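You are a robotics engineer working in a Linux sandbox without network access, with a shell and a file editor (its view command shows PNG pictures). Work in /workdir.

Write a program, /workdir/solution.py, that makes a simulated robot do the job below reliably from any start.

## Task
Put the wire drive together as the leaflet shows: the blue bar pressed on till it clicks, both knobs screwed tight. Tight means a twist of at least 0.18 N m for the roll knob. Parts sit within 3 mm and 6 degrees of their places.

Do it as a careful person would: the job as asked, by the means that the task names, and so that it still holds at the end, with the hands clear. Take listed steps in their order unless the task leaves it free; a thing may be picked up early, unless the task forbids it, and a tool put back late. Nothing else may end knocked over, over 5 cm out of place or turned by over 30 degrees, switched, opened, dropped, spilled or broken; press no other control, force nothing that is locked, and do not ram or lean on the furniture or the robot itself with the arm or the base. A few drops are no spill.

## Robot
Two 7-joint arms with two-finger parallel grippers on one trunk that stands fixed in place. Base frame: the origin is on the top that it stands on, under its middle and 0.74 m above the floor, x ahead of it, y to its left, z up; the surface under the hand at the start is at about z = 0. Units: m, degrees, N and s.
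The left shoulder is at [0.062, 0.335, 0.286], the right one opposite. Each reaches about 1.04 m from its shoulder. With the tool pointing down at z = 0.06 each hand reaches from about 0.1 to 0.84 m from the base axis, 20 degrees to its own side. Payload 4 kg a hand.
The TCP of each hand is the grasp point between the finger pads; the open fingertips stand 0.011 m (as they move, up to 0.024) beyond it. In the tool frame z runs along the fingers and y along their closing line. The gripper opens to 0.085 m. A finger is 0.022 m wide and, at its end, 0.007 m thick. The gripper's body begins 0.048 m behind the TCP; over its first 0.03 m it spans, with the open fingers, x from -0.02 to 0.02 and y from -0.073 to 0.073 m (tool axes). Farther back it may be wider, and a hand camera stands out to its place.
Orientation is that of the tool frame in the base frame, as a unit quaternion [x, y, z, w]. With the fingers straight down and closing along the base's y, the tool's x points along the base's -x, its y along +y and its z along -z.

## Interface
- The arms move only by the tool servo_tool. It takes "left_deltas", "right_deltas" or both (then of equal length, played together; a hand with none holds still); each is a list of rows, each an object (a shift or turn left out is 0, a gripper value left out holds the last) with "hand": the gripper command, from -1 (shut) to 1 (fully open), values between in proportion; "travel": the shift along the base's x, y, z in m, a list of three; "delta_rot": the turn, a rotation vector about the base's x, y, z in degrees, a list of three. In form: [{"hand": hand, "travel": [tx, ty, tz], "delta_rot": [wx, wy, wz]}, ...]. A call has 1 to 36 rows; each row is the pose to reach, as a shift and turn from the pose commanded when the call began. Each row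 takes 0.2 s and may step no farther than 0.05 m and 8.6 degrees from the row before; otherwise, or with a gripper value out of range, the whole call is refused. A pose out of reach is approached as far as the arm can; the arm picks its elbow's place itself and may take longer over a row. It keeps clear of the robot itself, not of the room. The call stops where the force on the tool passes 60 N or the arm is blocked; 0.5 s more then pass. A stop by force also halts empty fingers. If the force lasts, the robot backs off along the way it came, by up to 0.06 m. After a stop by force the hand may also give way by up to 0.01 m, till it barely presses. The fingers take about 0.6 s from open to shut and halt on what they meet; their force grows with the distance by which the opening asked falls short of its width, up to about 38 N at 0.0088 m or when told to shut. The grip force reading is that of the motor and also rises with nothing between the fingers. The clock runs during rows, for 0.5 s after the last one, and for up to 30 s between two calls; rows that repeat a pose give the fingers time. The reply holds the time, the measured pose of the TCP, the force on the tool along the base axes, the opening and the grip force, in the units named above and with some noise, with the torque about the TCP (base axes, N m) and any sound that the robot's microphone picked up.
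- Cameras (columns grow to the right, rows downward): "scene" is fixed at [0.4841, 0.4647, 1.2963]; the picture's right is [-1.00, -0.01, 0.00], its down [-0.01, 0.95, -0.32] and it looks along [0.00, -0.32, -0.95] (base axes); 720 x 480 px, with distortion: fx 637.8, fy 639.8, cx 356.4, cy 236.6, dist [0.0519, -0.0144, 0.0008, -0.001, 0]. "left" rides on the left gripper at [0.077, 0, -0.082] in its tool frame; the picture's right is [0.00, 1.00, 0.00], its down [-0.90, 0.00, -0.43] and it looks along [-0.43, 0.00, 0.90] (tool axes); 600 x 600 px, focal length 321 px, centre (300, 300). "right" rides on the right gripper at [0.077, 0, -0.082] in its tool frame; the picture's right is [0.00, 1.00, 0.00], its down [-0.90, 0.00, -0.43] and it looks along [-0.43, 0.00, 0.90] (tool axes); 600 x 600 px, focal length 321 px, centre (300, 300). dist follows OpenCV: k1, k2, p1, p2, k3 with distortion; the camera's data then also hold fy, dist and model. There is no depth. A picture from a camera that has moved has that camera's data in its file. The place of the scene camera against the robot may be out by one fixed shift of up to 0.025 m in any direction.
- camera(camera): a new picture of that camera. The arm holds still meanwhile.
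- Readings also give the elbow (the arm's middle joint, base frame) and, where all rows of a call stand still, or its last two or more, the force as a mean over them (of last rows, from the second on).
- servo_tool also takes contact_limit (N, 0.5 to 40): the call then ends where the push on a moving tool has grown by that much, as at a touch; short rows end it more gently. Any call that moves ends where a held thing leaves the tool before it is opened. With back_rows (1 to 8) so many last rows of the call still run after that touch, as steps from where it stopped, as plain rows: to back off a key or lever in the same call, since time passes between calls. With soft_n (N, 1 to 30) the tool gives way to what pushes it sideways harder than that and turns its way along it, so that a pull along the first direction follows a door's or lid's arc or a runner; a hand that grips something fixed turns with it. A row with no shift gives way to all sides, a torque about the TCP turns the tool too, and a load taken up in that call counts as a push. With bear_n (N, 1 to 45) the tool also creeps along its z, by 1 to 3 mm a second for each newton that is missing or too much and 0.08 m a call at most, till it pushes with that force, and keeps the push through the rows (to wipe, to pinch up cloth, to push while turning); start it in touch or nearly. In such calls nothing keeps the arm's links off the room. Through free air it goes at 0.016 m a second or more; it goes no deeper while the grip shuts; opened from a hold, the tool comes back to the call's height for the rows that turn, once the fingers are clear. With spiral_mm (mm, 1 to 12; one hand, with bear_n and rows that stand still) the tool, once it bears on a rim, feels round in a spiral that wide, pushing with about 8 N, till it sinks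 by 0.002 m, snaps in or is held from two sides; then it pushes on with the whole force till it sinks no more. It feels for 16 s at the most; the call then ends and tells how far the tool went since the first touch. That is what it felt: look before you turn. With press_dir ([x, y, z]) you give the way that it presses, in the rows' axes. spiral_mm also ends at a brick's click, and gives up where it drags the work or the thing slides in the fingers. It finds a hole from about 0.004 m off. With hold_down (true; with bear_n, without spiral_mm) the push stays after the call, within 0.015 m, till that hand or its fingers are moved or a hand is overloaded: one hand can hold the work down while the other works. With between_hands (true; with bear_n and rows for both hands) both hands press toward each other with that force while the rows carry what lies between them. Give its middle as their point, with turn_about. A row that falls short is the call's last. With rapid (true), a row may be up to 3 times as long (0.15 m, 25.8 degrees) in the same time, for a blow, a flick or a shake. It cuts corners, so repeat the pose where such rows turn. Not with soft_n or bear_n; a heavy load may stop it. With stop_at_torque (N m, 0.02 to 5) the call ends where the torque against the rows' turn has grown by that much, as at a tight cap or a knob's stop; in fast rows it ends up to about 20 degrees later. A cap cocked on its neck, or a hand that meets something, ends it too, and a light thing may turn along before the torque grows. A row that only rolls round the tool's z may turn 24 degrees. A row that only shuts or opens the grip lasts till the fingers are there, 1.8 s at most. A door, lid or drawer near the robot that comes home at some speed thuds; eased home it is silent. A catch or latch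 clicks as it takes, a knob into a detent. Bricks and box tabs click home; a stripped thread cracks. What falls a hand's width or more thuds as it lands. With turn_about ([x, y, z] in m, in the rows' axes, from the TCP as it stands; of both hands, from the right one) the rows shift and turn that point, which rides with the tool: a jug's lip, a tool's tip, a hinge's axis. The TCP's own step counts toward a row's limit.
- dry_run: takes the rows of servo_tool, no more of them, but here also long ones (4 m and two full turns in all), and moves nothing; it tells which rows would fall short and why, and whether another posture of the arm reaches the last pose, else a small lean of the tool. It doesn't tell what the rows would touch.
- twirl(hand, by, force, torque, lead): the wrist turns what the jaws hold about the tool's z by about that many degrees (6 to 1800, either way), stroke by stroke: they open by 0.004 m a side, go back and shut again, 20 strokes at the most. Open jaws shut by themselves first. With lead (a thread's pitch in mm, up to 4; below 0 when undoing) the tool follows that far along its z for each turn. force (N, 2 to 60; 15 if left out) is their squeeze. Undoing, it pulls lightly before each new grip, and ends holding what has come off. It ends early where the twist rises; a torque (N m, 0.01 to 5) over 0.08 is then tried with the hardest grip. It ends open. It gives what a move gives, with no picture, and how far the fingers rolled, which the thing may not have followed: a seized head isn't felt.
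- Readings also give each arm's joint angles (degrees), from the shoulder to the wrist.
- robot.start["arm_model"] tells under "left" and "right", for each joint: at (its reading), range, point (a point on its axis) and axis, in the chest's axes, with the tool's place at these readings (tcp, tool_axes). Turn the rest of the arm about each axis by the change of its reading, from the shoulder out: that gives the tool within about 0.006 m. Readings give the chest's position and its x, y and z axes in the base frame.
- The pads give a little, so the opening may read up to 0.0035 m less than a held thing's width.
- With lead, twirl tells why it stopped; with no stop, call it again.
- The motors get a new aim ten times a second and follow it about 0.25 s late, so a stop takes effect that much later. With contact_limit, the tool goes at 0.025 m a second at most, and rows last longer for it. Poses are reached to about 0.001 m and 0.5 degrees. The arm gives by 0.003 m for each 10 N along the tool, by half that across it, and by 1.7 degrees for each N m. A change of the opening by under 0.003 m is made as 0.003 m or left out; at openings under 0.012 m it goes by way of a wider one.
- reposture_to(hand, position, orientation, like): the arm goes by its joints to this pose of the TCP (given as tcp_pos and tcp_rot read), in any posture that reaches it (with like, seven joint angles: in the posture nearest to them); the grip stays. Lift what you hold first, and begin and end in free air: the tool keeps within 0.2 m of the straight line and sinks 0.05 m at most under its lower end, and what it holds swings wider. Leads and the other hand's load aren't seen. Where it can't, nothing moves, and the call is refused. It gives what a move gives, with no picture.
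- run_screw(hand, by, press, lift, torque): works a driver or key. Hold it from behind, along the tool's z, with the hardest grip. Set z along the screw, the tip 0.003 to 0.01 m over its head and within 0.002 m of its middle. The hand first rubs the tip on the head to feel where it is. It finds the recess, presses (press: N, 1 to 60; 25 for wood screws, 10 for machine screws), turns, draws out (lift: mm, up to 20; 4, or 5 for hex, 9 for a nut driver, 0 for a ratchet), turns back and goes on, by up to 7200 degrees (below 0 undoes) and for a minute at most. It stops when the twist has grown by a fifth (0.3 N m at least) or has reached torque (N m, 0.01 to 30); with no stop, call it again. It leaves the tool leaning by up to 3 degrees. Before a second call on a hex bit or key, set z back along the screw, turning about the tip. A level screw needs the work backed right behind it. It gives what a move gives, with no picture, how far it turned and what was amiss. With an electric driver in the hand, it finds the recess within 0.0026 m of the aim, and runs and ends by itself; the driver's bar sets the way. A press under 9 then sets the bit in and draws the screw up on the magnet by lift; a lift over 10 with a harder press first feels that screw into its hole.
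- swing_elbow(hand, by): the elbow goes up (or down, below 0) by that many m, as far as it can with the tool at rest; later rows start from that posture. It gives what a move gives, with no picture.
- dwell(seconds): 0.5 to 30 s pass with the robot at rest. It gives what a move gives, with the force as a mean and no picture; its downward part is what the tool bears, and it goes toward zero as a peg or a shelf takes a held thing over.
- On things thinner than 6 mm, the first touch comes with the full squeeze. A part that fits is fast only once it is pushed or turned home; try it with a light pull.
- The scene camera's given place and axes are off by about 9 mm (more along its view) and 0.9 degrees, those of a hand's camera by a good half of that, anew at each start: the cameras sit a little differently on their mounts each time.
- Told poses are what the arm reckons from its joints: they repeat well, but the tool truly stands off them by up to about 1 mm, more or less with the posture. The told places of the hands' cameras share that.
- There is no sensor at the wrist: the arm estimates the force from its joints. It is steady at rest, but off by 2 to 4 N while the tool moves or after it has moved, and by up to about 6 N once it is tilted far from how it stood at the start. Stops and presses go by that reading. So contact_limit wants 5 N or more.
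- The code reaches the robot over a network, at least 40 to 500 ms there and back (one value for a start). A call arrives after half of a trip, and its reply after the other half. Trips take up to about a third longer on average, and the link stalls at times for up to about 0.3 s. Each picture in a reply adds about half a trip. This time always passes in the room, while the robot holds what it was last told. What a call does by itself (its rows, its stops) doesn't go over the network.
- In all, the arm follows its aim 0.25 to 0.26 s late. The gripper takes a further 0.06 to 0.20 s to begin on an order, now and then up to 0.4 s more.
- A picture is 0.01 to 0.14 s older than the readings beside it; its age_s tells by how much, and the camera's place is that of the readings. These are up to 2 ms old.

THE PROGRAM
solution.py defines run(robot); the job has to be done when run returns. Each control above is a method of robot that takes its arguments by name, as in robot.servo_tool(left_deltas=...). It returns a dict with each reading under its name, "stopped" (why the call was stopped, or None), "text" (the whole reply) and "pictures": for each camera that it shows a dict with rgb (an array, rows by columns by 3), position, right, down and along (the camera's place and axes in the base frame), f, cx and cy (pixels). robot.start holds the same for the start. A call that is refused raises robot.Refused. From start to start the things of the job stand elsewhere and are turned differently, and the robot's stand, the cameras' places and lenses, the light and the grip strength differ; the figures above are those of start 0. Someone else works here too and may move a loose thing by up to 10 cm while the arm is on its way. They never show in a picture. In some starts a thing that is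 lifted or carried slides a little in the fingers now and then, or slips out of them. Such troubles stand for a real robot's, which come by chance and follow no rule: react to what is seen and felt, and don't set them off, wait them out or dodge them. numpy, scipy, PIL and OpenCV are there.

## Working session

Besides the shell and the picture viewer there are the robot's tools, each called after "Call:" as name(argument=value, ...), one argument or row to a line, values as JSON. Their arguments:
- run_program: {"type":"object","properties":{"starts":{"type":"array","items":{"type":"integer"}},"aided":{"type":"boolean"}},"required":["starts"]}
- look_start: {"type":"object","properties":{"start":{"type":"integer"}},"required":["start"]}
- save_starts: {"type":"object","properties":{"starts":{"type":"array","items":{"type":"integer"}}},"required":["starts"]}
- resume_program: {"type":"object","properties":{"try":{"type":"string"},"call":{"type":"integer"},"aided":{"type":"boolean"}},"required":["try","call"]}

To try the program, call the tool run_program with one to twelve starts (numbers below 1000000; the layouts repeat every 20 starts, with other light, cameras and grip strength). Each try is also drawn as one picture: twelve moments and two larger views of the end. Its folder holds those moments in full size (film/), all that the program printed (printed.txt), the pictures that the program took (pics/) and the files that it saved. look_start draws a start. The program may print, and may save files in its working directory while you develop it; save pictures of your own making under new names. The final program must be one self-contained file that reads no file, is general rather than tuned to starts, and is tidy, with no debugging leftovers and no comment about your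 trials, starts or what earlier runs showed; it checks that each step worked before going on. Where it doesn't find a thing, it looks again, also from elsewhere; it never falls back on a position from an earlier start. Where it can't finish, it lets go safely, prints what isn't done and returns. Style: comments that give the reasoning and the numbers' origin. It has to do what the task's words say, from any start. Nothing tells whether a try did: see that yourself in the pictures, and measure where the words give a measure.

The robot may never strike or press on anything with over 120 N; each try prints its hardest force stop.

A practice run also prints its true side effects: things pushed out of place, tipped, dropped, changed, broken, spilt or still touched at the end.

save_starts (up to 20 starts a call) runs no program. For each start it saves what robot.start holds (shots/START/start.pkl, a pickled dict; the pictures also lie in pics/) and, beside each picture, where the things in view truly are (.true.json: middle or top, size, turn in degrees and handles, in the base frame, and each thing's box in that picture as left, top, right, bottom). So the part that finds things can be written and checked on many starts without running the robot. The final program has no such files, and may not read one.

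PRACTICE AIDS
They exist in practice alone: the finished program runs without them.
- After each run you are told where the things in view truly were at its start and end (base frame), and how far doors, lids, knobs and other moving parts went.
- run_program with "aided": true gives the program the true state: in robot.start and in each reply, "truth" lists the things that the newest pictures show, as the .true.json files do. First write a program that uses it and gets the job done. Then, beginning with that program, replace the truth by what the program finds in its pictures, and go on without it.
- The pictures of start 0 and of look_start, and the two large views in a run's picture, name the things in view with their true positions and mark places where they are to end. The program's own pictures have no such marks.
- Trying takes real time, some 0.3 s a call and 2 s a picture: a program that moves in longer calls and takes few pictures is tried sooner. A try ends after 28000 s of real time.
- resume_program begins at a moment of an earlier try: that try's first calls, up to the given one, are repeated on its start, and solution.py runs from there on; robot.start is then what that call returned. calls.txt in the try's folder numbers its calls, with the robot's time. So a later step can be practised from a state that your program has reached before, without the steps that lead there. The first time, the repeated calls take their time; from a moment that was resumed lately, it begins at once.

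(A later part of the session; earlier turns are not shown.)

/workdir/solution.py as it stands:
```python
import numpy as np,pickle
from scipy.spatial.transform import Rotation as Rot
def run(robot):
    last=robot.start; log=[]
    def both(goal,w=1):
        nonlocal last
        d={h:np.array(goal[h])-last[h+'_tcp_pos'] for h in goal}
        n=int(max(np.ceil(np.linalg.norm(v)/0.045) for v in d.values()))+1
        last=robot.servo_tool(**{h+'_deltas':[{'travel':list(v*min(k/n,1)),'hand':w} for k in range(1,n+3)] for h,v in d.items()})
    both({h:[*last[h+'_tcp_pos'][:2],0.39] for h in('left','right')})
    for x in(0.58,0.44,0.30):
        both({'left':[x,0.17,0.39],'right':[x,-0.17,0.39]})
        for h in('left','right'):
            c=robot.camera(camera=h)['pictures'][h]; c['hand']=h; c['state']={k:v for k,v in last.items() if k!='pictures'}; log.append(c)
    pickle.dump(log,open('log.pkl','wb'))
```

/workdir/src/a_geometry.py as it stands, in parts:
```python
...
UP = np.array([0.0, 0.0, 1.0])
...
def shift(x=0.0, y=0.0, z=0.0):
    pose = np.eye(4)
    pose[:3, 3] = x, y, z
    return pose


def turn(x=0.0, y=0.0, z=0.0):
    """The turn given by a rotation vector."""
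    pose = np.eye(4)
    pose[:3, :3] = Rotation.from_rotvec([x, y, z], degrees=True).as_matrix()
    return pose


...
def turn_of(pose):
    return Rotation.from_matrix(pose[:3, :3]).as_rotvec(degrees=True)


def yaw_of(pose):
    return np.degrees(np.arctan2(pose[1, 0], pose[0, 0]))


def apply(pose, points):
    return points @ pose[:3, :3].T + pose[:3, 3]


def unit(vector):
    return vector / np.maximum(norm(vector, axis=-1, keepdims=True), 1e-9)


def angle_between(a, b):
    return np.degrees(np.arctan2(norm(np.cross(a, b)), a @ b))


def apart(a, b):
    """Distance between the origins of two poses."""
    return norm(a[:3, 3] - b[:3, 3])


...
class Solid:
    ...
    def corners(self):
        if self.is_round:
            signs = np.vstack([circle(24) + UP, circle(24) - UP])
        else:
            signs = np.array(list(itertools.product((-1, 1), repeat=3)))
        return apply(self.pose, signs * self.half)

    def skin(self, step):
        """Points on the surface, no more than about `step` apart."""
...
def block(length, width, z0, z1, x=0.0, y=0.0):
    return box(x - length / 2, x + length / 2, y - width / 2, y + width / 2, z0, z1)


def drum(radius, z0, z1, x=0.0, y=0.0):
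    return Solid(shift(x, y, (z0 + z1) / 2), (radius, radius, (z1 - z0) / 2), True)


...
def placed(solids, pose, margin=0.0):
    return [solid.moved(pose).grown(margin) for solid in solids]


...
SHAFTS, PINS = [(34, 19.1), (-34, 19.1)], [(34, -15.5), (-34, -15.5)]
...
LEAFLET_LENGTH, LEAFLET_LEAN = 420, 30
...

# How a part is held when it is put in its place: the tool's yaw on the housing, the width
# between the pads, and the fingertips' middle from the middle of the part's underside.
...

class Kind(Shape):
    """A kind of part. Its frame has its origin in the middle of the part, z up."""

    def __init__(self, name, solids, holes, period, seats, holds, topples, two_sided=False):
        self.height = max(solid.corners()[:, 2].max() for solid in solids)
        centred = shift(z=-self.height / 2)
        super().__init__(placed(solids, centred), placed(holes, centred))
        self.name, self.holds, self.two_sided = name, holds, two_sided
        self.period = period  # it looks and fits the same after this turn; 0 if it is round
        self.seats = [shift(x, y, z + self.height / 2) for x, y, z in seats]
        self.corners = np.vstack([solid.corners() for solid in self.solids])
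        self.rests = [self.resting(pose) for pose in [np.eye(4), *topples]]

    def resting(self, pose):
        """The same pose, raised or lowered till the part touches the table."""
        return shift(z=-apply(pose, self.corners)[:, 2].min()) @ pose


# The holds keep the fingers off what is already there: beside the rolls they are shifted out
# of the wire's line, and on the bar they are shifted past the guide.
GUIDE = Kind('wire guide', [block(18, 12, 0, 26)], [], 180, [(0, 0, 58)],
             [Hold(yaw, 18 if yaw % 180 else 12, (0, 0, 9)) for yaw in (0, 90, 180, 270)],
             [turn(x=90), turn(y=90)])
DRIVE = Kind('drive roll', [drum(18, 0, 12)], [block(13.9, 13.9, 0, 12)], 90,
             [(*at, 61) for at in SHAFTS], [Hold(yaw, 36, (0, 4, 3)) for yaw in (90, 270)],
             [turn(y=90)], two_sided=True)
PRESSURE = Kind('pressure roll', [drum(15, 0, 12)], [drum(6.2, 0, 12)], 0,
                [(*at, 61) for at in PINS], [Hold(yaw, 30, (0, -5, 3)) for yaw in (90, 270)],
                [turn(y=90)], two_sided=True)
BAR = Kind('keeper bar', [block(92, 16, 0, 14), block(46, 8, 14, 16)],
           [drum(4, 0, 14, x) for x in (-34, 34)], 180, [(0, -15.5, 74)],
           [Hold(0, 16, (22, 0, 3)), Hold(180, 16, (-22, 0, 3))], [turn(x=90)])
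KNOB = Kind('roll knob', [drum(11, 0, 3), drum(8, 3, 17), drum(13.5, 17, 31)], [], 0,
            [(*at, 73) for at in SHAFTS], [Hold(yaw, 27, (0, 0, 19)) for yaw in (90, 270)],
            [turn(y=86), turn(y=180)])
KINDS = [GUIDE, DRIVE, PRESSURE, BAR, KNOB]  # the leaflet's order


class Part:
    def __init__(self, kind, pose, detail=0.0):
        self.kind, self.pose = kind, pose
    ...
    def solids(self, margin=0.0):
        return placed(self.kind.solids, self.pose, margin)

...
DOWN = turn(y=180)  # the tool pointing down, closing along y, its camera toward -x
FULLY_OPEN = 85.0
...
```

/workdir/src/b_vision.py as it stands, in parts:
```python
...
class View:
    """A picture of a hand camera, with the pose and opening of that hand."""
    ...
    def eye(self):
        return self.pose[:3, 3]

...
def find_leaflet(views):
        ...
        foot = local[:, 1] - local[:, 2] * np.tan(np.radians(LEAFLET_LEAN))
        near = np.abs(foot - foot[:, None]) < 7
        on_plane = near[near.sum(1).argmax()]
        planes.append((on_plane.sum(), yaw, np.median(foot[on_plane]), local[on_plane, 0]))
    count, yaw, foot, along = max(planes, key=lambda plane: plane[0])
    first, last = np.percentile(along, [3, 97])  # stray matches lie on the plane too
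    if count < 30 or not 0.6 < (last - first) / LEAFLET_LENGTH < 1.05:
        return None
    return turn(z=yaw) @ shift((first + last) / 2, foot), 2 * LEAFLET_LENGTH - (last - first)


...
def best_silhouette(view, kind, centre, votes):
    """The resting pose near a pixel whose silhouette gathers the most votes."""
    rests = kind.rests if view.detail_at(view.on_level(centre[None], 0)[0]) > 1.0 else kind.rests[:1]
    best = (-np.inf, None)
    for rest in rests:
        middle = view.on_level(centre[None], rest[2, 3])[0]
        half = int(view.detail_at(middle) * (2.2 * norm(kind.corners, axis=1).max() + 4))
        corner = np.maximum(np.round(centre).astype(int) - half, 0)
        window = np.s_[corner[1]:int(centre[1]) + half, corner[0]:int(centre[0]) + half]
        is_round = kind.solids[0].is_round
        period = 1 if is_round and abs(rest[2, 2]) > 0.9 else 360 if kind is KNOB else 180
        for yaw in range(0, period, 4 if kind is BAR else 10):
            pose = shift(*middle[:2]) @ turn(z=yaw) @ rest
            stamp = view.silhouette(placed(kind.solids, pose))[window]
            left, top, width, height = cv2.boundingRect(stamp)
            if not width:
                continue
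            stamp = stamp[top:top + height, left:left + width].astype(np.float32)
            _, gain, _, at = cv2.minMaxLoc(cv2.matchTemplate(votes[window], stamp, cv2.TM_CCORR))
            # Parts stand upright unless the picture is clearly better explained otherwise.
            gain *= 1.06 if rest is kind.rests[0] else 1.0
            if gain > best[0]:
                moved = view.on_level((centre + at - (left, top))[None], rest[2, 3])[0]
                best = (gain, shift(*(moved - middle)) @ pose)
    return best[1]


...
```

View /workdir/pics/t.png

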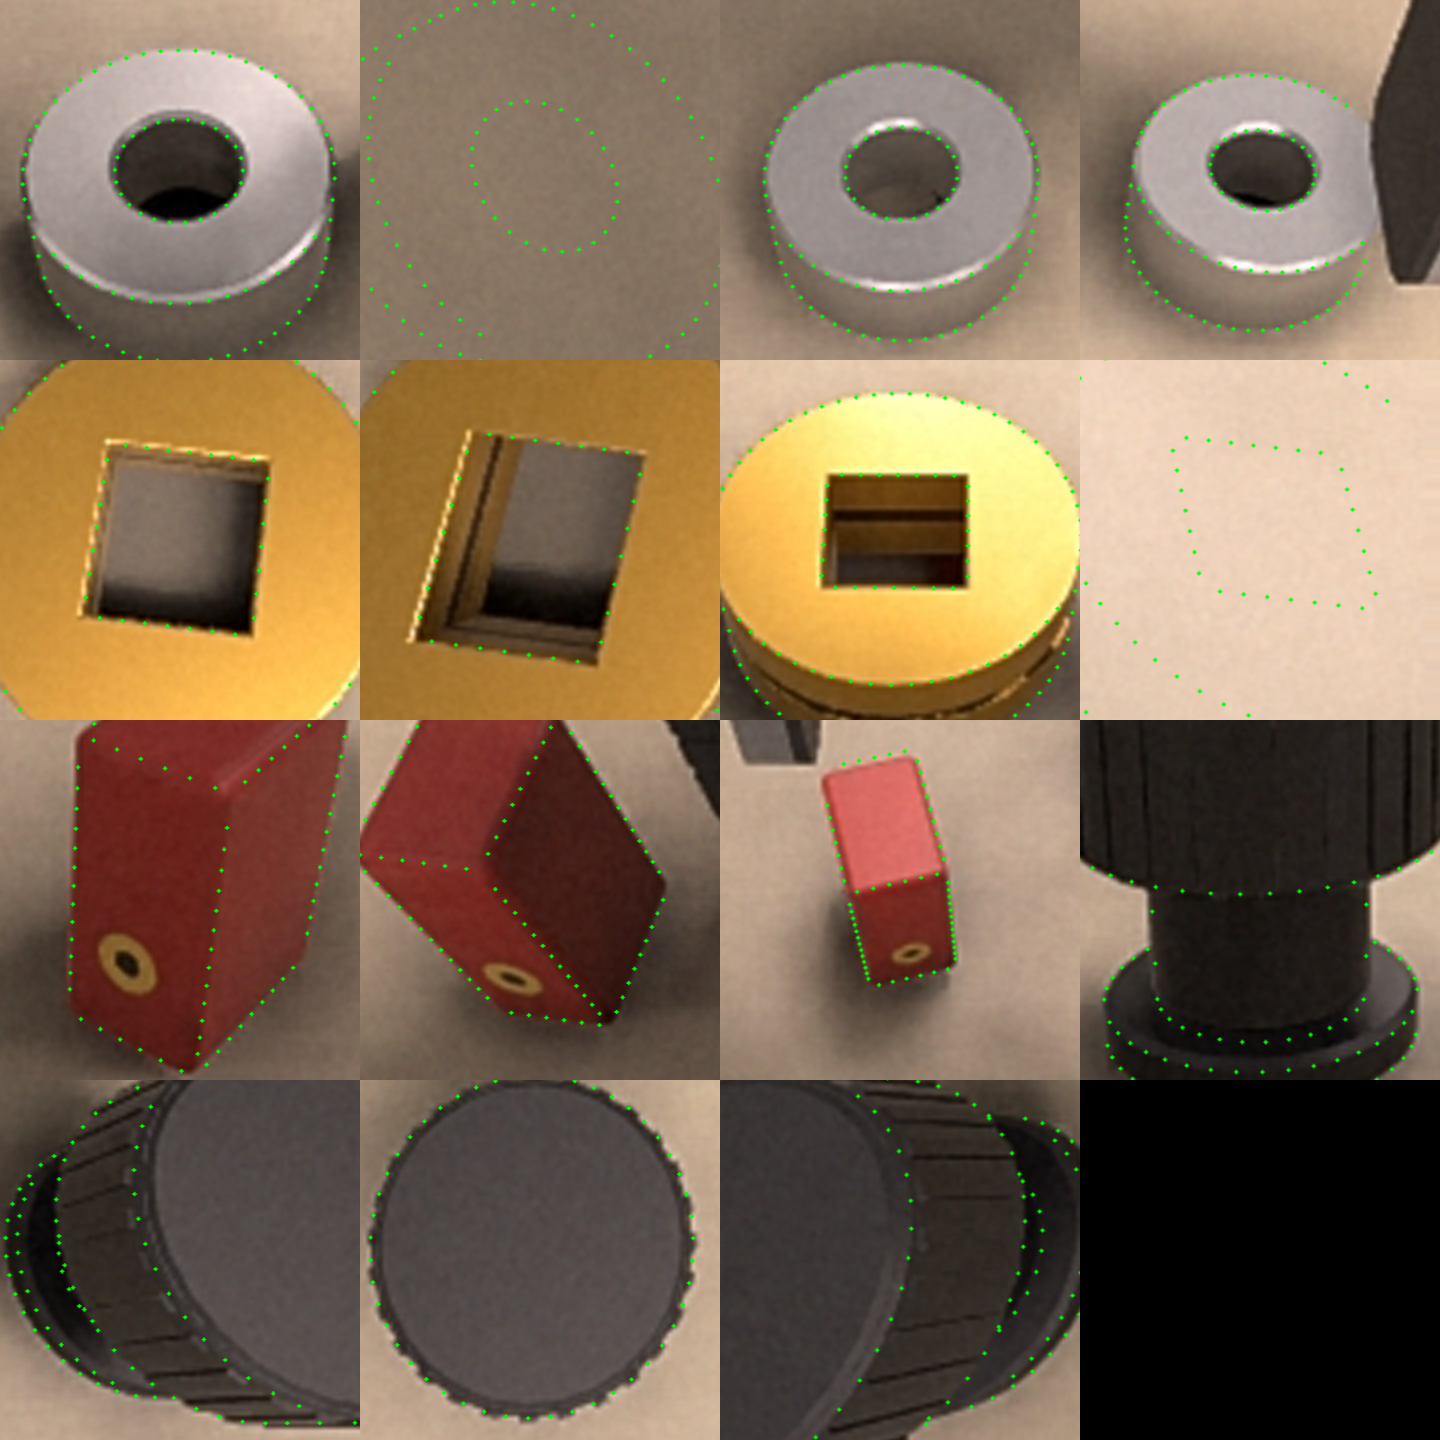

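```bash
cd /workdir; python3 - <<'E'
s=open('src/a_geometry.py').read()
a=s.index("# How a part is held when it is put in its place")
b=s.index("KINDS = [GUIDE")
new='''
class Kind(Shape):
    """A kind of part. Its frame has its origin in the middle of the part, z up.

    The solids and holes are given from its underside, and as pictures show them: chamfers
    set their edges in a little. `period` is the turn after which it looks and fits the same,
    0 if it is round. `topples` are the other ways in which it can lie. Of its `seats` on the
    housing it first meets something `entry` higher up, and drops by itself to `drop` above.
    To put it there the fingertips hold it `tips` above its underside, at one of the `offsets`
    from its middle; to move or right it, the pads close on a point `waist` above its underside.
    """

    def __init__(self, name, height, solids, holes, period, topples, seats, entry, drop,
                 tips, offsets, waist):
        centred = shift(z=-height / 2)
        super().__init__(placed(solids, centred), placed(holes, centred))
        self.name, self.height, self.period = name, height, period
        self.seats = [shift(x, y, z + height / 2) for x, y, z in seats]
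        self.entry, self.drop = entry, drop
        self.tips, self.offsets, self.waist = tips - height / 2, offsets, waist - height / 2
        self.is_round = solids[0].is_round
        self.skin = np.vstack([solid.skin(4) for solid in self.solids])
        self.corners = np.vstack([solid.corners() for solid in self.solids])
        self.corners[:, 2] *= height / np.ptp(self.corners[:, 2])
        self.rests = [self.resting(pose) for pose in [np.eye(4), *topples]]

    def resting(self, pose):
        """The same pose, raised or lowered till the part touches the table."""
        return shift(z=-apply(pose, self.corners)[:, 2].min()) @ pose

    def grip_yaws(self):
        """The tool's yaws on the part at which the pads meet it squarely."""
        return [yaw for yaw in range(0, 360, 15 if self.is_round else 90) if self.width(yaw) < 70]

    def width(self, yaw):
        return np.ptp(apply(turn(z=-yaw), self.corners)[:, 1])


GUIDE = Kind('wire guide', 26, [block(17.7, 11.8, 0.1, 25.9)], [], 180, [turn(x=90), turn(y=90)],
             [(0, 0, 58)], entry=4.2, drop=0, tips=9, offsets=[0], waist=19)
DRIVE = Kind('drive roll', 12, [drum(18, 0.1, 11.9)], [block(13.9, 13.9, 0, 11.9)], 90, [turn(y=90)],
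             [(*at, 61) for at in SHAFTS], entry=10, drop=0, tips=3, offsets=[0, -4, 4], waist=19)
PRESSURE = Kind('pressure roll', 12, [drum(15, 0.45, 11.55)], [drum(6.2, 0, 11.55)], 0, [turn(y=90)],
                [(*at, 61) for at in PINS], entry=12.5, drop=0, tips=3, offsets=[0, -5, 5], waist=19)
BAR = Kind('keeper bar', 15.5, [block(92, 15.9, 0.3, 12.7), block(43.3, 7.9, 12.7, 15.1)],
           [drum(4, 0, 12.7, x) for x in (-34, 34)], 180, [turn(x=90)],
           [(0, -15.5, 74)], entry=6.5, drop=2.5, tips=3, offsets=[0, -22, 22], waist=15)
KNOB = Kind('roll knob', 31, [drum(11.3, 0.5, 3.3), drum(7.7, 3.3, 16.9), drum(13.5, 16.9, 30.5)], [], 0,
            [turn(y=86), turn(y=180)],
            [(*at, 73) for at in SHAFTS], entry=7.5, drop=7.5, tips=19, offsets=[0], waist=24)
'''
s=s[:a].rstrip('\n')+'\n\n'+new+s[b:]
open('src/a_geometry.py','w').write(s)
s=open('src/b_vision.py').read()
s=s.replace("""        is_round = kind.solids[0].is_round
        period = 1 if is_round and abs""","""        period = 1 if kind.is_round and abs""")
s=s.replace("""    return turn(z=yaw) @ shift((first + last) / 2, foot), 2 * LEAFLET_LENGTH - (last - first)""",
"""    # The print's features lie about 10 mm left of the board's middle.
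    return turn(z=yaw) @ shift((first + last) / 2 + 10, foot), 2 * LEAFLET_LENGTH - (last - first)""")
open('src/b_vision.py','w').write(s)
E
cat > src/c_arm.py <<'E'


# ---------------------------------------------------------------------------- the arms

UPPER_ARM, FOREARM, WRIST_TO_TCP = 421.0, 314.0, 309.5  # from the robot's arm model
MOST_ROLL = 150  # the last joint turns 175 either way; the elbow's own swing takes up the rest


def pose_of(stance):
    """The tool's pose for a stance: its position, its lean about x and y, and its yaw."""
    return shift(*stance[:3]) @ turn(*stance[3:5]) @ turn(z=stance[5]) @ DOWN


def stance_of(pose, near_yaw=0.0):
    lean = unit(np.cross(-UP, pose[:3, 2])) * angle_between(-UP, pose[:3, 2])
    yaw = yaw_of(turn(*-lean) @ pose @ DOWN)
    return np.r_[pose[:3, 3], lean[:2], yaw + 360 * round((near_yaw - yaw) / 360)]


def between(stances, step, swing=7.0):
    """Poses along straight legs through the stances, no more than a step and a swing apart."""
    poses = []
    for start, end in zip(stances, stances[1:]):
        way = end - start
        count = int(np.ceil(max(norm(way[:3]) / step, norm(way[3:]) / swing)))
        poses += [pose_of(start + way * (done + 1) / count) for done in range(count)]
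    return poses


class Arm:
    def __init__(self, robot, side):
        self.robot, self.side = robot, side
        self.outward = 1 if side == 'left' else -1
        self.shoulder = np.array([60.0, 335.0 * self.outward, 286.0])
        self.mount = np.eye(4)  # from the camera's told place to its true one
        self.read(robot.start)

    def read(self, reply):
        self.reply = reply
        self.pose = shift(*np.array(reply[f'{self.side}_tcp_pos']) * 1000)
        self.pose[:3, :3] = Rotation.from_quat(reply[f'{self.side}_tcp_rot']).as_matrix()
        self.opening = reply[f'{self.side}_grip_width'] * 1000

    def look(self):
        return View(self.robot.camera(camera=self.side)['pictures'][self.side], self)

    def to_wrist(self, pose):
        return pose[:3, 3] - WRIST_TO_TCP * pose[:3, 2] - self.shoulder

    def heading(self, pose):
        way = self.to_wrist(pose)
        return np.degrees(np.arctan2(way[1], way[0]))

    def roll_at(self, pose):
        """The wrist's roll with the elbow up, 0 with the camera away from the shoulder.

        It is infinite where the arm would be nearly stretched or folded, or its wrist nearly
        straight or at the end of its bend.
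        """
        way = self.to_wrist(pose)
        reach, way = norm(way), unit(way)
        if not 290 < reach < 722:
            return np.inf
        along = (UPPER_ARM ** 2 - FOREARM ** 2 + reach ** 2) / (2 * reach)
        forearm = (reach - along) * way - np.sqrt(UPPER_ARM ** 2 - along ** 2) * unit(UP - way[2] * way)
        if not 14 < angle_between(forearm, pose[:3, 2]) < 112:
            return np.inf
        return np.degrees(np.arctan2(forearm @ pose[:3, 1], forearm @ pose[:3, 0]))

    def reaches(self, *poses):
        return all(abs(self.roll_at(pose)) < MOST_ROLL for pose in poses)

    def stance(self, pose=None):
        """The stance of a pose, or the present one, its yaw counting whole turns as the wrist does."""
        if pose is None:
            pose, roll = self.pose, -self.outward * self.reply[f'{self.side}_joint angles'][6]
        else:
            roll = self.roll_at(pose)
        return stance_of(pose, self.heading(pose) + 180 + np.clip(roll, -180, 180))

    def rows(self, poses):
        return {f'{self.side}_deltas': [
            {'travel': ((pose - self.pose)[:3, 3] / 1000).tolist(),
             'delta_rot': turn_of(pose @ inv(self.pose)).tolist()} for pose in poses]}

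    def can_follow(self, stances):
        """Ask the robot, which also knows its elbow's place and its own body."""
        poses = between(stances, 400, 80)
        return not poses or 'fall short' not in self.robot.dry_run(**self.rows(poses))['text']

    def follow(self, stances, step, **options):
        """Move through the stances; tells whether the last one was reached.

        The arm ignores an error under 1 mm after a long step but not after a short one, so the
        last step is 3 mm long, and it is repeated for the arm to settle.
        """
        way = stances[-1] - stances[-2]
        if step > 3 and norm(way[:3]) > 6:
            stances = [*stances[:-1], stances[-1] - way * 3 / norm(way[:3]), stances[-1]]
        poses = between(stances, step)
        for first in range(0, len(poses), 34):
            some = poses[first:first + 34]
            self.read(self.robot.servo_tool(**self.rows(some + some[-1:] * 2), **options))
            if self.reply['stopped'] or apart(self.pose, some[-1]) > 5:
                return False
        return True

    def move(self, *poses, step=30.0, **options):
        """Move straight through poses that differ by less than half a turn."""
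        stances = [self.stance()]
        for pose in poses:
            stances.append(stance_of(pose, stances[-1][5]))
        return self.follow(stances, step, **options)

    def grip(self, opening):
        row = {'hand': float(np.clip(2 * opening / FULLY_OPEN - 1, -1, 1))}
        self.read(self.robot.servo_tool(**{f'{self.side}_deltas': [row, row]}))

    def bear(self, force, **options):
        """Push straight down with a force, standing still for 1.6 s or as long as a spiral takes."""
        rows = self.rows([self.pose] * 8)
        self.read(self.robot.servo_tool(**rows, bear_n=force, press_dir=[0, 0, -1], **options))

    def twirl(self, **options):
        self.read(self.robot.twirl(hand=self.side, **options))
E
grep -h -A12 "dry" runs/*/printed.txt | head -60; grep -n "dry_run" runs/*/solution.py | head
```

```text
runs/008_start0/solution.py:99:            r=robot.dry_run(left_deltas=[{'travel':[d[0],d[1],0],'delta_rot':[0,0,yaw]},{'travel':list(d),'delta_rot':[0,0,yaw]}]); print(tgt,yaw,r['text'],r.keys())
```

```bash
cd /workdir; cat runs/010_start0/printed.txt | cut -c1-420 | tail -32; echo; cat runs/011_start0/printed.txt | cut -c1-300 | tail -30; tail -30 runs/012_start0/solution.py;  cat runs/012_start0/printed.txt | cut -c1-300 | tail -30
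```

```text
start 174.9 [529.5 -17.1 132.9] F [-0.6, -0.7, 0.3] T [0.21, 0.06, 0.04] w 0.0 30.6 []
down 184.6 [290.   30.3  43.6] F [-0.4, 0.4, 1.0] T [0.14, -0.04, 0.05] w 43.7 0.0 []
shut 186.2 [290.   30.1  43.7] F [-0.3, 0.4, 0.9] T [0.14, -0.02, 0.05] w 26.4 37.2 []
lifted 188.2 [290.4  30.4 150.5] F [0.1, 1.0, -1.1] T [-0.13, 0.17, 0.08] w 26.4 37.2 []
hover 194.0 [563.1  18.3 127.4] F [-0.3, -0.1, 3.6] T [0.15, 0.15, 0.1] w 26.4 38.0 []
touch 195.7 [563.1  18.3 127.4] F [0.1, -0.6, 1.9] T [0.13, 0.13, 0.1] w 26.4 37.6 ["stopped in row 4 (left hand): the force on the tool changed by as much as was asked; the commanded pose now lies on the row's line, as far along as the tool got"]
83.90000000000002
twirl 218.8 [563.8  17.8 125.9] F [-0.1, 0.7, 0.3] T [0.09, 0.11, 0.04] w 39.1 0.0 ['fingers rolled: 360.0', 'strokes: 3']
82.4 [20.2, 49.8, -24.2, 67.7, 20.2, 66.4, 135.4] ['stopped', 'text', 'time_s', 'chest position', 'chest axes', 'fingers rolled', 'strokes', 'pictures']
twirl 250.7 [563.9  17.7 125.1] F [-0.1, 0.3, 0.7] T [0.05, 0.17, 0.1] w 39.1 0.0 ['fingers rolled: 360.0', 'strokes: 3']
81.6 [15.9, 51.9, -34.3, 67.8, 28.9, 68.2, 130.0] ['stopped', 'text', 'time_s', 'chest position', 'chest axes', 'fingers rolled', 'strokes', 'pictures']
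twirl 282.7 [563.6  18.  124.3] F [-0.4, 0.4, -0.3] T [0.01, -0.01, 0.1] w 39.1 0.0 ['fingers rolled: 360.0', 'strokes: 3']
80.8 [15.1, 52.1, -36.0, 68.6, 30.6, 67.8, 128.7] ['stopped', 'text', 'time_s', 'chest position', 'chest axes', 'fingers rolled', 'strokes', 'pictures']
twirl 315.0 [563.6  18.2 123.3] F [-1.2, -0.1, 0.7] T [0.19, -0.07, -0.09] w 39.1 0.0 ['fingers rolled: 360.0', 'strokes: 3']
79.80000000000001 [13.8, 52.2, -37.5, 69.5, 31.2, 66.8, 128.3] ['stopped', 'text', 'time_s', 'chest position', 'chest axes', 'fingers rolled', 'strokes', 'pictures']
twirl 347.0 [563.4  18.5 123.3] F [-0.8, -0.5, -0.2] T [0.11, 0.04, 0.05] w 39.1 0.1 ['fingers rolled: 360.0', 'strokes: 3']
79.80000000000001 [12.7, 52.2, -38.7, 70.3, 31.6, 66.0, 128.7] ['stopped', 'text', 'time_s', 'chest position', 'chest axes', 'fingers rolled', 'strokes', 'pictures']
twirl 380.1 [562.8  18.4 122.8] F [-0.4, 0.9, 0.0] T [-0.17, 0.13, 0.02] w 39.1 0.2 ['fingers rolled: 360.0', 'strokes: 3']
79.30000000000001 [12.6, 52.2, -39.1, 70.6, 32.2, 65.8, 128.3] ['stopped', 'text', 'time_s', 'chest position', 'chest axes', 'fingers rolled', 'strokes', 'pictures']
twirl 392.3 [562.9  18.5 122.5] F [0.5, 1.2, 0.5] T [-0.24, 0.17, -0.01] w 39.1 0.0 ['fingers rolled: 11.0', 'strokes: 2', 'stopped: the twist at the wrist rose to the torque asked for']
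79.0 [11.6, 53.0, -41.6, 70.5, 34.3, 66.6, 138.2] ['stopped', 'text', 'time_s', 'chest position', 'chest axes', 'fingers rolled', 'strokes', 'pictures']
twirl 413.5 [562.4  18.9 122.3] F [-0.5, 0.5, -0.3] T [0.09, 0.21, 0.02] w 39.1 0.1 ['fingers rolled: 1.0', 'strokes: 2', 'stopped: the twist at the wrist rose to the torque asked for']
78.80000000000001 [30.9, 45.9, -0.4, 72.0, -0.9, 60.1, -11.5] ['stopped', 'text', 'time_s', 'chest position', 'chest axes', 'fingers rolled', 'strokes', 'pictures']

6 144.1 [0.0, 0.19, 0.1] [0.3, 1.1, -0.9] []
9 141.1 [0.34, 0.04, 0.06] [0.2, -0.3, -0.8] []
12 138.2 [0.19, 0.12, 0.25] [0.5, -0.1, -0.8] []
15 135.3 [0.12, 0.24, 0.2] [-0.1, -0.4, -0.5] []
18 132.4 [0.31, 0.15, 0.2] [0.5, -0.9, 0.0] []
21 129.3 [0.01, 0.22, 0.36] [-0.3, -0.9, 0.0] []
24 126.5 [0.22, -0.05, 0.18] [-0.8, -1.8, -0.6] []
27 123.3 [0.24, 0.03, 0.12] [-0.6, -0.9, -0.1] []
30 120.1 [0.18, -0.06, 0.2] [-0.4, -0.9, -0.7] []
33 117.3 [0.18, 0.21, 0.2] [-0.5, -0.6, 0.2] []
36 114.1 [-0.08, 0.0, 0.36] [0.6, -0.6, -0.8] []
39 111.5 [0.26, -0.13, 0.21] [-1.4, -0.4, 0.3] []
42 108.6 [0.27, 0.34, 0.42] [-0.4, -1.5, 0.1] []
45 105.6 [0.2, 0.21, 0.47] [-0.2, -1.2, -0.8] []
48 102.5 [0.16, 0.0, 0.47] [-0.4, -1.5, -1.3] []
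51 99.2 [0.14, -0.15, 0.32] [-0.5, -0.7, -1.0] []
54 96.3 [-0.04, 0.28, 0.33] [0.5, 0.0, -0.2] []
57 93.2 [0.16, 0.53, 0.13] [0.4, -0.1, 0.1] []
60 90.3 [0.08, -0.07, 0.26] [-0.3, -0.7, 0.3] []
63 87.2 [0.07, -0.33, 0.18] [-1.5, 0.1, 1.0] []
66 84.6 [0.15, 0.12, 0.34] [0.1, -0.7, 0.1] []
69 81.2 [0.09, 0.07, 0.47] [-1.0, 0.2, 1.4] []
72 78.4 [0.27, 0.25, 0.39] [-0.6, -0.3, 0.1] []
75 75.3 [0.13, 0.16, 0.42] [-0.3, -0.5, 0.7] []
78 72.2 [0.02, -0.09, 0.32] [-0.9, -0.3, 1.3] []
81 69.1 [0.14, 0.3, 0.16] [-0.6, 0.8, 2.1] []
84 66.2 [-0.2, -0.37, 0.29] [-2.5, 1.6, 1.7] []
87 63.3 [-0.18, -0.18, 0.21] [-1.6, 0.9, 1.1] []
90 60.3 [-0.05, -0.13, 0.34] [-1.7, 0.5, 1.4] []
open 427.8 [564.   18.2 116.5] F [-0.5, 0.3, 0.9] T [0.07, 0.12, 0.03] w 40.4 0.1 []
    def show(s,tag):
        l=s.last; extra=[x for x in l['text'].split('\n') if not x.startswith(('left_','right_','chest','time_s','left joints','right joints'))]
        print(tag,l['time_s'],s.p,'F',l[s.h+'_wrist_force'],'T',l[s.h+'_torque'],'w',round(s.w,1),l[s.h+'_grasp_force'],extra)
    def pic(s,tag=''):
        c=s.r.camera(camera=s.h)['pictures'][s.h]; c['state']={k:v for k,v in s.last.items() if k!='pictures'}; c['tag']=tag; LOG.append(c); pickle.dump(LOG,open('log.pkl','wb')); return c
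BASE=np.array([529.3,0.5,0])+Rz(0.18)@[0,-1.8,0]; BY=0.18
def at(x,y,z): return BASE+Rz(BY)@[x,y,z]
def pick(a,xy,yaw,tipz,w,off=0):
    p=np.r_[xy,0]+Rz(yaw)@[off,0,0]
    a.go([*a.cp[:2],150]); a.go(p+[0,0,150],yaw,w=w+16); a.go(p+[0,0,tipz+23.5+20]); a.go(p+[0,0,tipz+23.5],step=4); a.show('down'); a.pic('open')
    a.grip(0); a.show('shut'); a.pic('shut'); a.go(p+[0,0,150]); a.show('lifted')
def put(a,x,y,yaw,tipz,z0,z1,w,off=0,err=(0,0)):
    p=at(x+err[0],y+err[1],0)+Rz(yaw)@[off,0,0]; dz=np.array([0,0,1.])
    a.go(p+dz*150,yaw); a.go(p+dz*(z0+tipz+23.5+10)); a.go(p+dz*(z0+tipz+23.5+2),step=2); a.show('hover'); print('  err',a.p-a.cp); a.pic('hover')
    a.go(p+dz*(z1+tipz+23.5),step=2,contact_limit=8); a.show('in'); print('  bottom z',a.p[2]-23.5-tipz); a.pic('in')
    a.grip(w+4); a.show('open'); a.go(p+dz*150,step=15); a.pic('after')

def run(robot):
    a=Arm(robot,'left'); a.last=robot.dwell(seconds=0.5); a.sync(); a.show('start')
    def knob():
        r=robot.camera(camera='left')
        return [t for t in r['truth'] if 'knob' in str(t) ]
    print(knob())
    y=a.yaw()+150
    a.go(a.cp-[0,0,3],y); a.show('back'); a.grip(0); a.show('shut'); print(knob())
    for k in [4,8,12,16,20,28,36,48,60,90]:
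        a.go(a.cp,y-k); T=[robot.dwell(seconds=1)['left_torque'][2] for i in range(4)]
        print(k,T,round(np.mean(T),2),knob())
    a.grip(40); a.show('open'); T=[robot.dwell(seconds=1)['left_torque'][2] for i in range(6)]; print(T, robot.dwell(seconds=10)['text'])
    a.go(a.cp+[0,0,30])
12 [0.01, -0.08, 0.22, 0.09] 0.06 [{'name': 'roll knob', 'centre': [0.705, -0.105, 0.016], 'size': [0.027, 0.027, 0.031], 'yaw': -89.0, 'tilt': 0, 'foot_top_z': [0.0, 0.031]}, {'name': 'roll knob', 'centre': [0.564, 0.019, 0.088], 'size': [0.027, 0.027, 0.031], 'yaw': 179.0, 'tilt': 0, 'foot_top_z':
16 [0.29, 0.13, 0.03, 0.07] 0.13 [{'name': 'roll knob', 'centre': [0.705, -0.105, 0.016], 'size': [0.027, 0.027, 0.031], 'yaw': -89.0, 'tilt': 0, 'foot_top_z': [0.0, 0.031]}, {'name': 'roll knob', 'centre': [0.564, 0.019, 0.088], 'size': [0.027, 0.027, 0.031], 'yaw': 176.0, 'tilt': 0, 'foot_top_z': 
20 [-0.07, -0.04, 0.01, -0.21] -0.08 [{'name': 'roll knob', 'centre': [0.705, -0.105, 0.016], 'size': [0.027, 0.027, 0.031], 'yaw': -89.0, 'tilt': 0, 'foot_top_z': [0.0, 0.031]}, {'name': 'roll knob', 'centre': [0.564, 0.019, 0.088], 'size': [0.027, 0.027, 0.031], 'yaw': 172.0, 'tilt': 0, 'foot_top_
28 [-0.06, 0.12, -0.1, 0.07] 0.01 [{'name': 'roll knob', 'centre': [0.705, -0.105, 0.016], 'size': [0.027, 0.027, 0.031], 'yaw': -89.0, 'tilt': 0, 'foot_top_z': [0.0, 0.031]}, {'name': 'roll knob', 'centre': [0.564, 0.019, 0.088], 'size': [0.027, 0.027, 0.031], 'yaw': 172.0, 'tilt': 0, 'foot_top_z':
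36 [0.24, 0.2, 0.14, 0.04] 0.16 [{'name': 'roll knob', 'centre': [0.705, -0.105, 0.016], 'size': [0.027, 0.027, 0.031], 'yaw': -89.0, 'tilt': 0, 'foot_top_z': [0.0, 0.031]}, {'name': 'roll knob', 'centre': [0.564, 0.019, 0.088], 'size': [0.027, 0.027, 0.031], 'yaw': 171.0, 'tilt': 0, 'foot_top_z': [
48 [0.08, -0.16, -0.14, 0.17] -0.01 [{'name': 'roll knob', 'centre': [0.705, -0.105, 0.016], 'size': [0.027, 0.027, 0.031], 'yaw': -89.0, 'tilt': 0, 'foot_top_z': [0.0, 0.031]}, {'name': 'roll knob', 'centre': [0.564, 0.019, 0.088], 'size': [0.027, 0.027, 0.031], 'yaw': 168.0, 'tilt': 0, 'foot_top_z
60 [0.12, 0.09, -0.04, 0.01] 0.04 [{'name': 'roll knob', 'centre': [0.705, -0.105, 0.016], 'size': [0.027, 0.027, 0.031], 'yaw': -89.0, 'tilt': 0, 'foot_top_z': [0.0, 0.031]}, {'name': 'roll knob', 'centre': [0.564, 0.019, 0.088], 'size': [0.027, 0.027, 0.031], 'yaw': 168.0, 'tilt': 0, 'foot_top_z':
90 [0.21, 0.19, 0.14, 0.16] 0.18 [{'name': 'roll knob', 'centre': [0.705, -0.105, 0.016], 'size': [0.027, 0.027, 0.031], 'yaw': -89.0, 'tilt': 0, 'foot_top_z': [0.0, 0.031]}, {'name': 'roll knob', 'centre': [0.564, 0.019, 0.088], 'size': [0.027, 0.027, 0.031], 'yaw': 167.0, 'tilt': 0, 'foot_top_z': 
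open 474.6 [563.9  18.4 116.9] F [0.2, 0.4, -0.8] T [0.02, 0.24, 0.0] w 40.4 0.1 []
[0.0, 0.01, 0.02, 0.01, 0.02, 0.02] time_s: 495.7
left_tcp_pos: [0.5639, 0.0184, 0.1168]
left_tcp_rot: [-0.501, 0.866, 0.001, 0.0]
left_wrist_force: [0.1, 0.4, -0.9]
left_mean force: [0.17, 0.42, -0.91]
left_torque: [0.02, 0.24, 0.03]
left_grip_width: 0.0404
left_grasp_force: 0.1
left_joint angles: [20.0, 50.6, -24.6, 68.1, 20.8, 65.6, 74.8]
left_elbow: [0.3661, 0.2253, 0.555]
right_tcp_pos: [0.3, -0.45, 0.4207]
right_tcp_rot: [-0.001, 1.0, -0.001, -0.001]
right_wrist_force: [1.7, 0.6, 0.4]
right_mean force: [1.76, 0.45, 0.59]
right_torque: [-0.01, 0.34, -0.15]
right_grip_width: 0.0852
right_grasp_force: 0.0
right_joint angles: [-93.1, 36.6, -122.4, 90.1, 32.1, 108.6, 156.2]
right_elbow: [0.0309, -0.575, 0.627]
chest position: [0.0002, -0.0001, 0.2859]
chest axes: [[1.0, 0.0, 0.0], [0.0, 1.0, 0.0], [0.0, 0.0, 1.0]]
```

```bash
cd /workdir; grep -i -h "reach\|short" runs/008_start0/printed.txt | cut -c1-400 | head -8; python3 - <<'E'
import pickle,numpy as np
np.set_printoptions(precision=0,suppress=True,linewidth=200)
for i in range(20):
    s=pickle.load(open(f'/workdir/shots/{i}/start.pkl','rb'))
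    print(i,np.array(s['left_tcp_pos'])*1e3,np.array(s['right_tcp_pos'])*1e3,s['left_joint angles'][6],s['right_joint angles'][6],s['left_tcp_rot'])
E
grep -i -h "snap\|heard" runs/0*/printed.txt | cut -c1-500 | head
```

```text
[0.1, 0.0, 0.05] 0 every row is in reach dict_keys(['stopped', 'text', 'every row is in reach', 'pictures'])
[0.1, 0.0, 0.05] 60 every row is in reach dict_keys(['stopped', 'text', 'every row is in reach', 'pictures'])
[0.1, 0.0, 0.05] -60 every row is in reach dict_keys(['stopped', 'text', 'every row is in reach', 'pictures'])
[0.0, 0.0, 0.05] 0 left hand would fall short: row 1, 2 (row 1: the arm would meet the robot's body; short by 0.027 m and 0.0 degrees; no clear posture reaches the last pose from here) dict_keys(['stopped', 'text', 'left hand would fall short', 'pictures'])
[0.0, 0.0, 0.05] 60 left hand would fall short: row 1, 2 (row 1: the arm would meet the robot's body; short by 0.024 m and 9.0 degrees; no clear posture reaches the last pose from here) dict_keys(['stopped', 'text', 'left hand would fall short', 'pictures'])
[0.0, 0.0, 0.05] -60 left hand would fall short: row 1, 2 (row 1: the arm would meet the robot's body; short by 0.024 m and 9.0 degrees; no clear posture reaches the last pose from here) dict_keys(['stopped', 'text', 'left hand would fall short', 'pictures'])
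[0.071, 0.095, 0.03] 0 every row is in reach dict_keys(['stopped', 'text', 'every row is in reach', 'pictures'])
[0.071, 0.095, 0.03] 60 every row is in reach dict_keys(['stopped', 'text', 'every row is in reach', 'pictures'])
0 [363.  97. 363.] [ 466. -279.  349.] 139.8 139.2 [0.001, 1.0, -0.001, 0.0]
1 [442. 128. 289.] [ 427. -172.  350.] 139.0 144.6 [0.001, 1.0, 0.0, 0.0]
2 [412. 203. 338.] [ 432. -158.  359.] 152.4 142.4 [0.0, 1.0, 0.0, 0.0]
3 [341. 159. 370.] [ 424. -179.  378.] 147.8 146.2 [0.0, 1.0, 0.0, 0.0]
4 [422. 183. 275.] [ 419. -190.  317.] 146.0 142.7 [0.0, 1.0, 0.0, 0.0]
5 [428. 169. 328.] [ 472. -270.  310.] 145.8 143.0 [0.0, 1.0, 0.0, 0.0]
6 [439. 136. 342.] [ 466. -280.  330.] 141.7 140.4 [0.0, 1.0, 0.0, 0.0]
7 [418. 191. 322.] [ 494. -227.  305.] 151.0 144.5 [0.0, 1.0, 0.001, 0.002]
8 [417. 194. 272.] [ 440. -134.  280.] 149.5 139.5 [0.0, 1.0, 0.0, 0.0]
9 [406. 217. 333.] [ 491. -235.  288.] 141.7 141.2 [0.0, 1.0, 0.0, 0.001]
10 [398. 230. 301.] [ 424. -178.  318.] 129.5 144.7 [0.0, 1.0, 0.001, 0.0]
11 [414. 201. 303.] [ 434. -154.  355.] 154.5 143.8 [0.0, 1.0, 0.0, 0.001]
12 [425. 176. 374.] [ 431. -161.  318.] 151.7 142.0 [-0.002, 1.0, -0.001, -0.002]
13 [406. 216. 325.] [ 436. -144.  276.] 154.6 141.1 [0.0, 1.0, 0.0, 0.0]
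14 [411. 207. 358.] [ 426. -172.  316.] 141.9 143.7 [0.0, 1.0, 0.0, 0.0]
15 [417. 194. 324.] [ 421. -186.  366.] 151.6 145.9 [0.001, 1.0, 0.0, 0.0]
16 [404. 220. 349.] [ 438. -140.  352.] 153.1 143.9 [0.0, 1.0, -0.001, 0.001]
17 [433. 155. 349.] [ 408. -212.  359.] 142.6 140.5 [0.0, 1.0, 0.0, 0.0]
18 [483. 319. 276.] [368. -81. 349.] 148.4 138.0 [0.0, 1.0, 0.0, 0.001]
19 [410. 209. 296.] [ 434. -153.  329.] 136.8 142.3 [0.0, 1.0, 0.0, 0.0]
press 30 173.6 [529.8 -16.4 113.3] F [-7.9, 5.9, 30.3] T [0.2, 0.4, 0.01] w 0.0 27.9 ['heard: snap']
```

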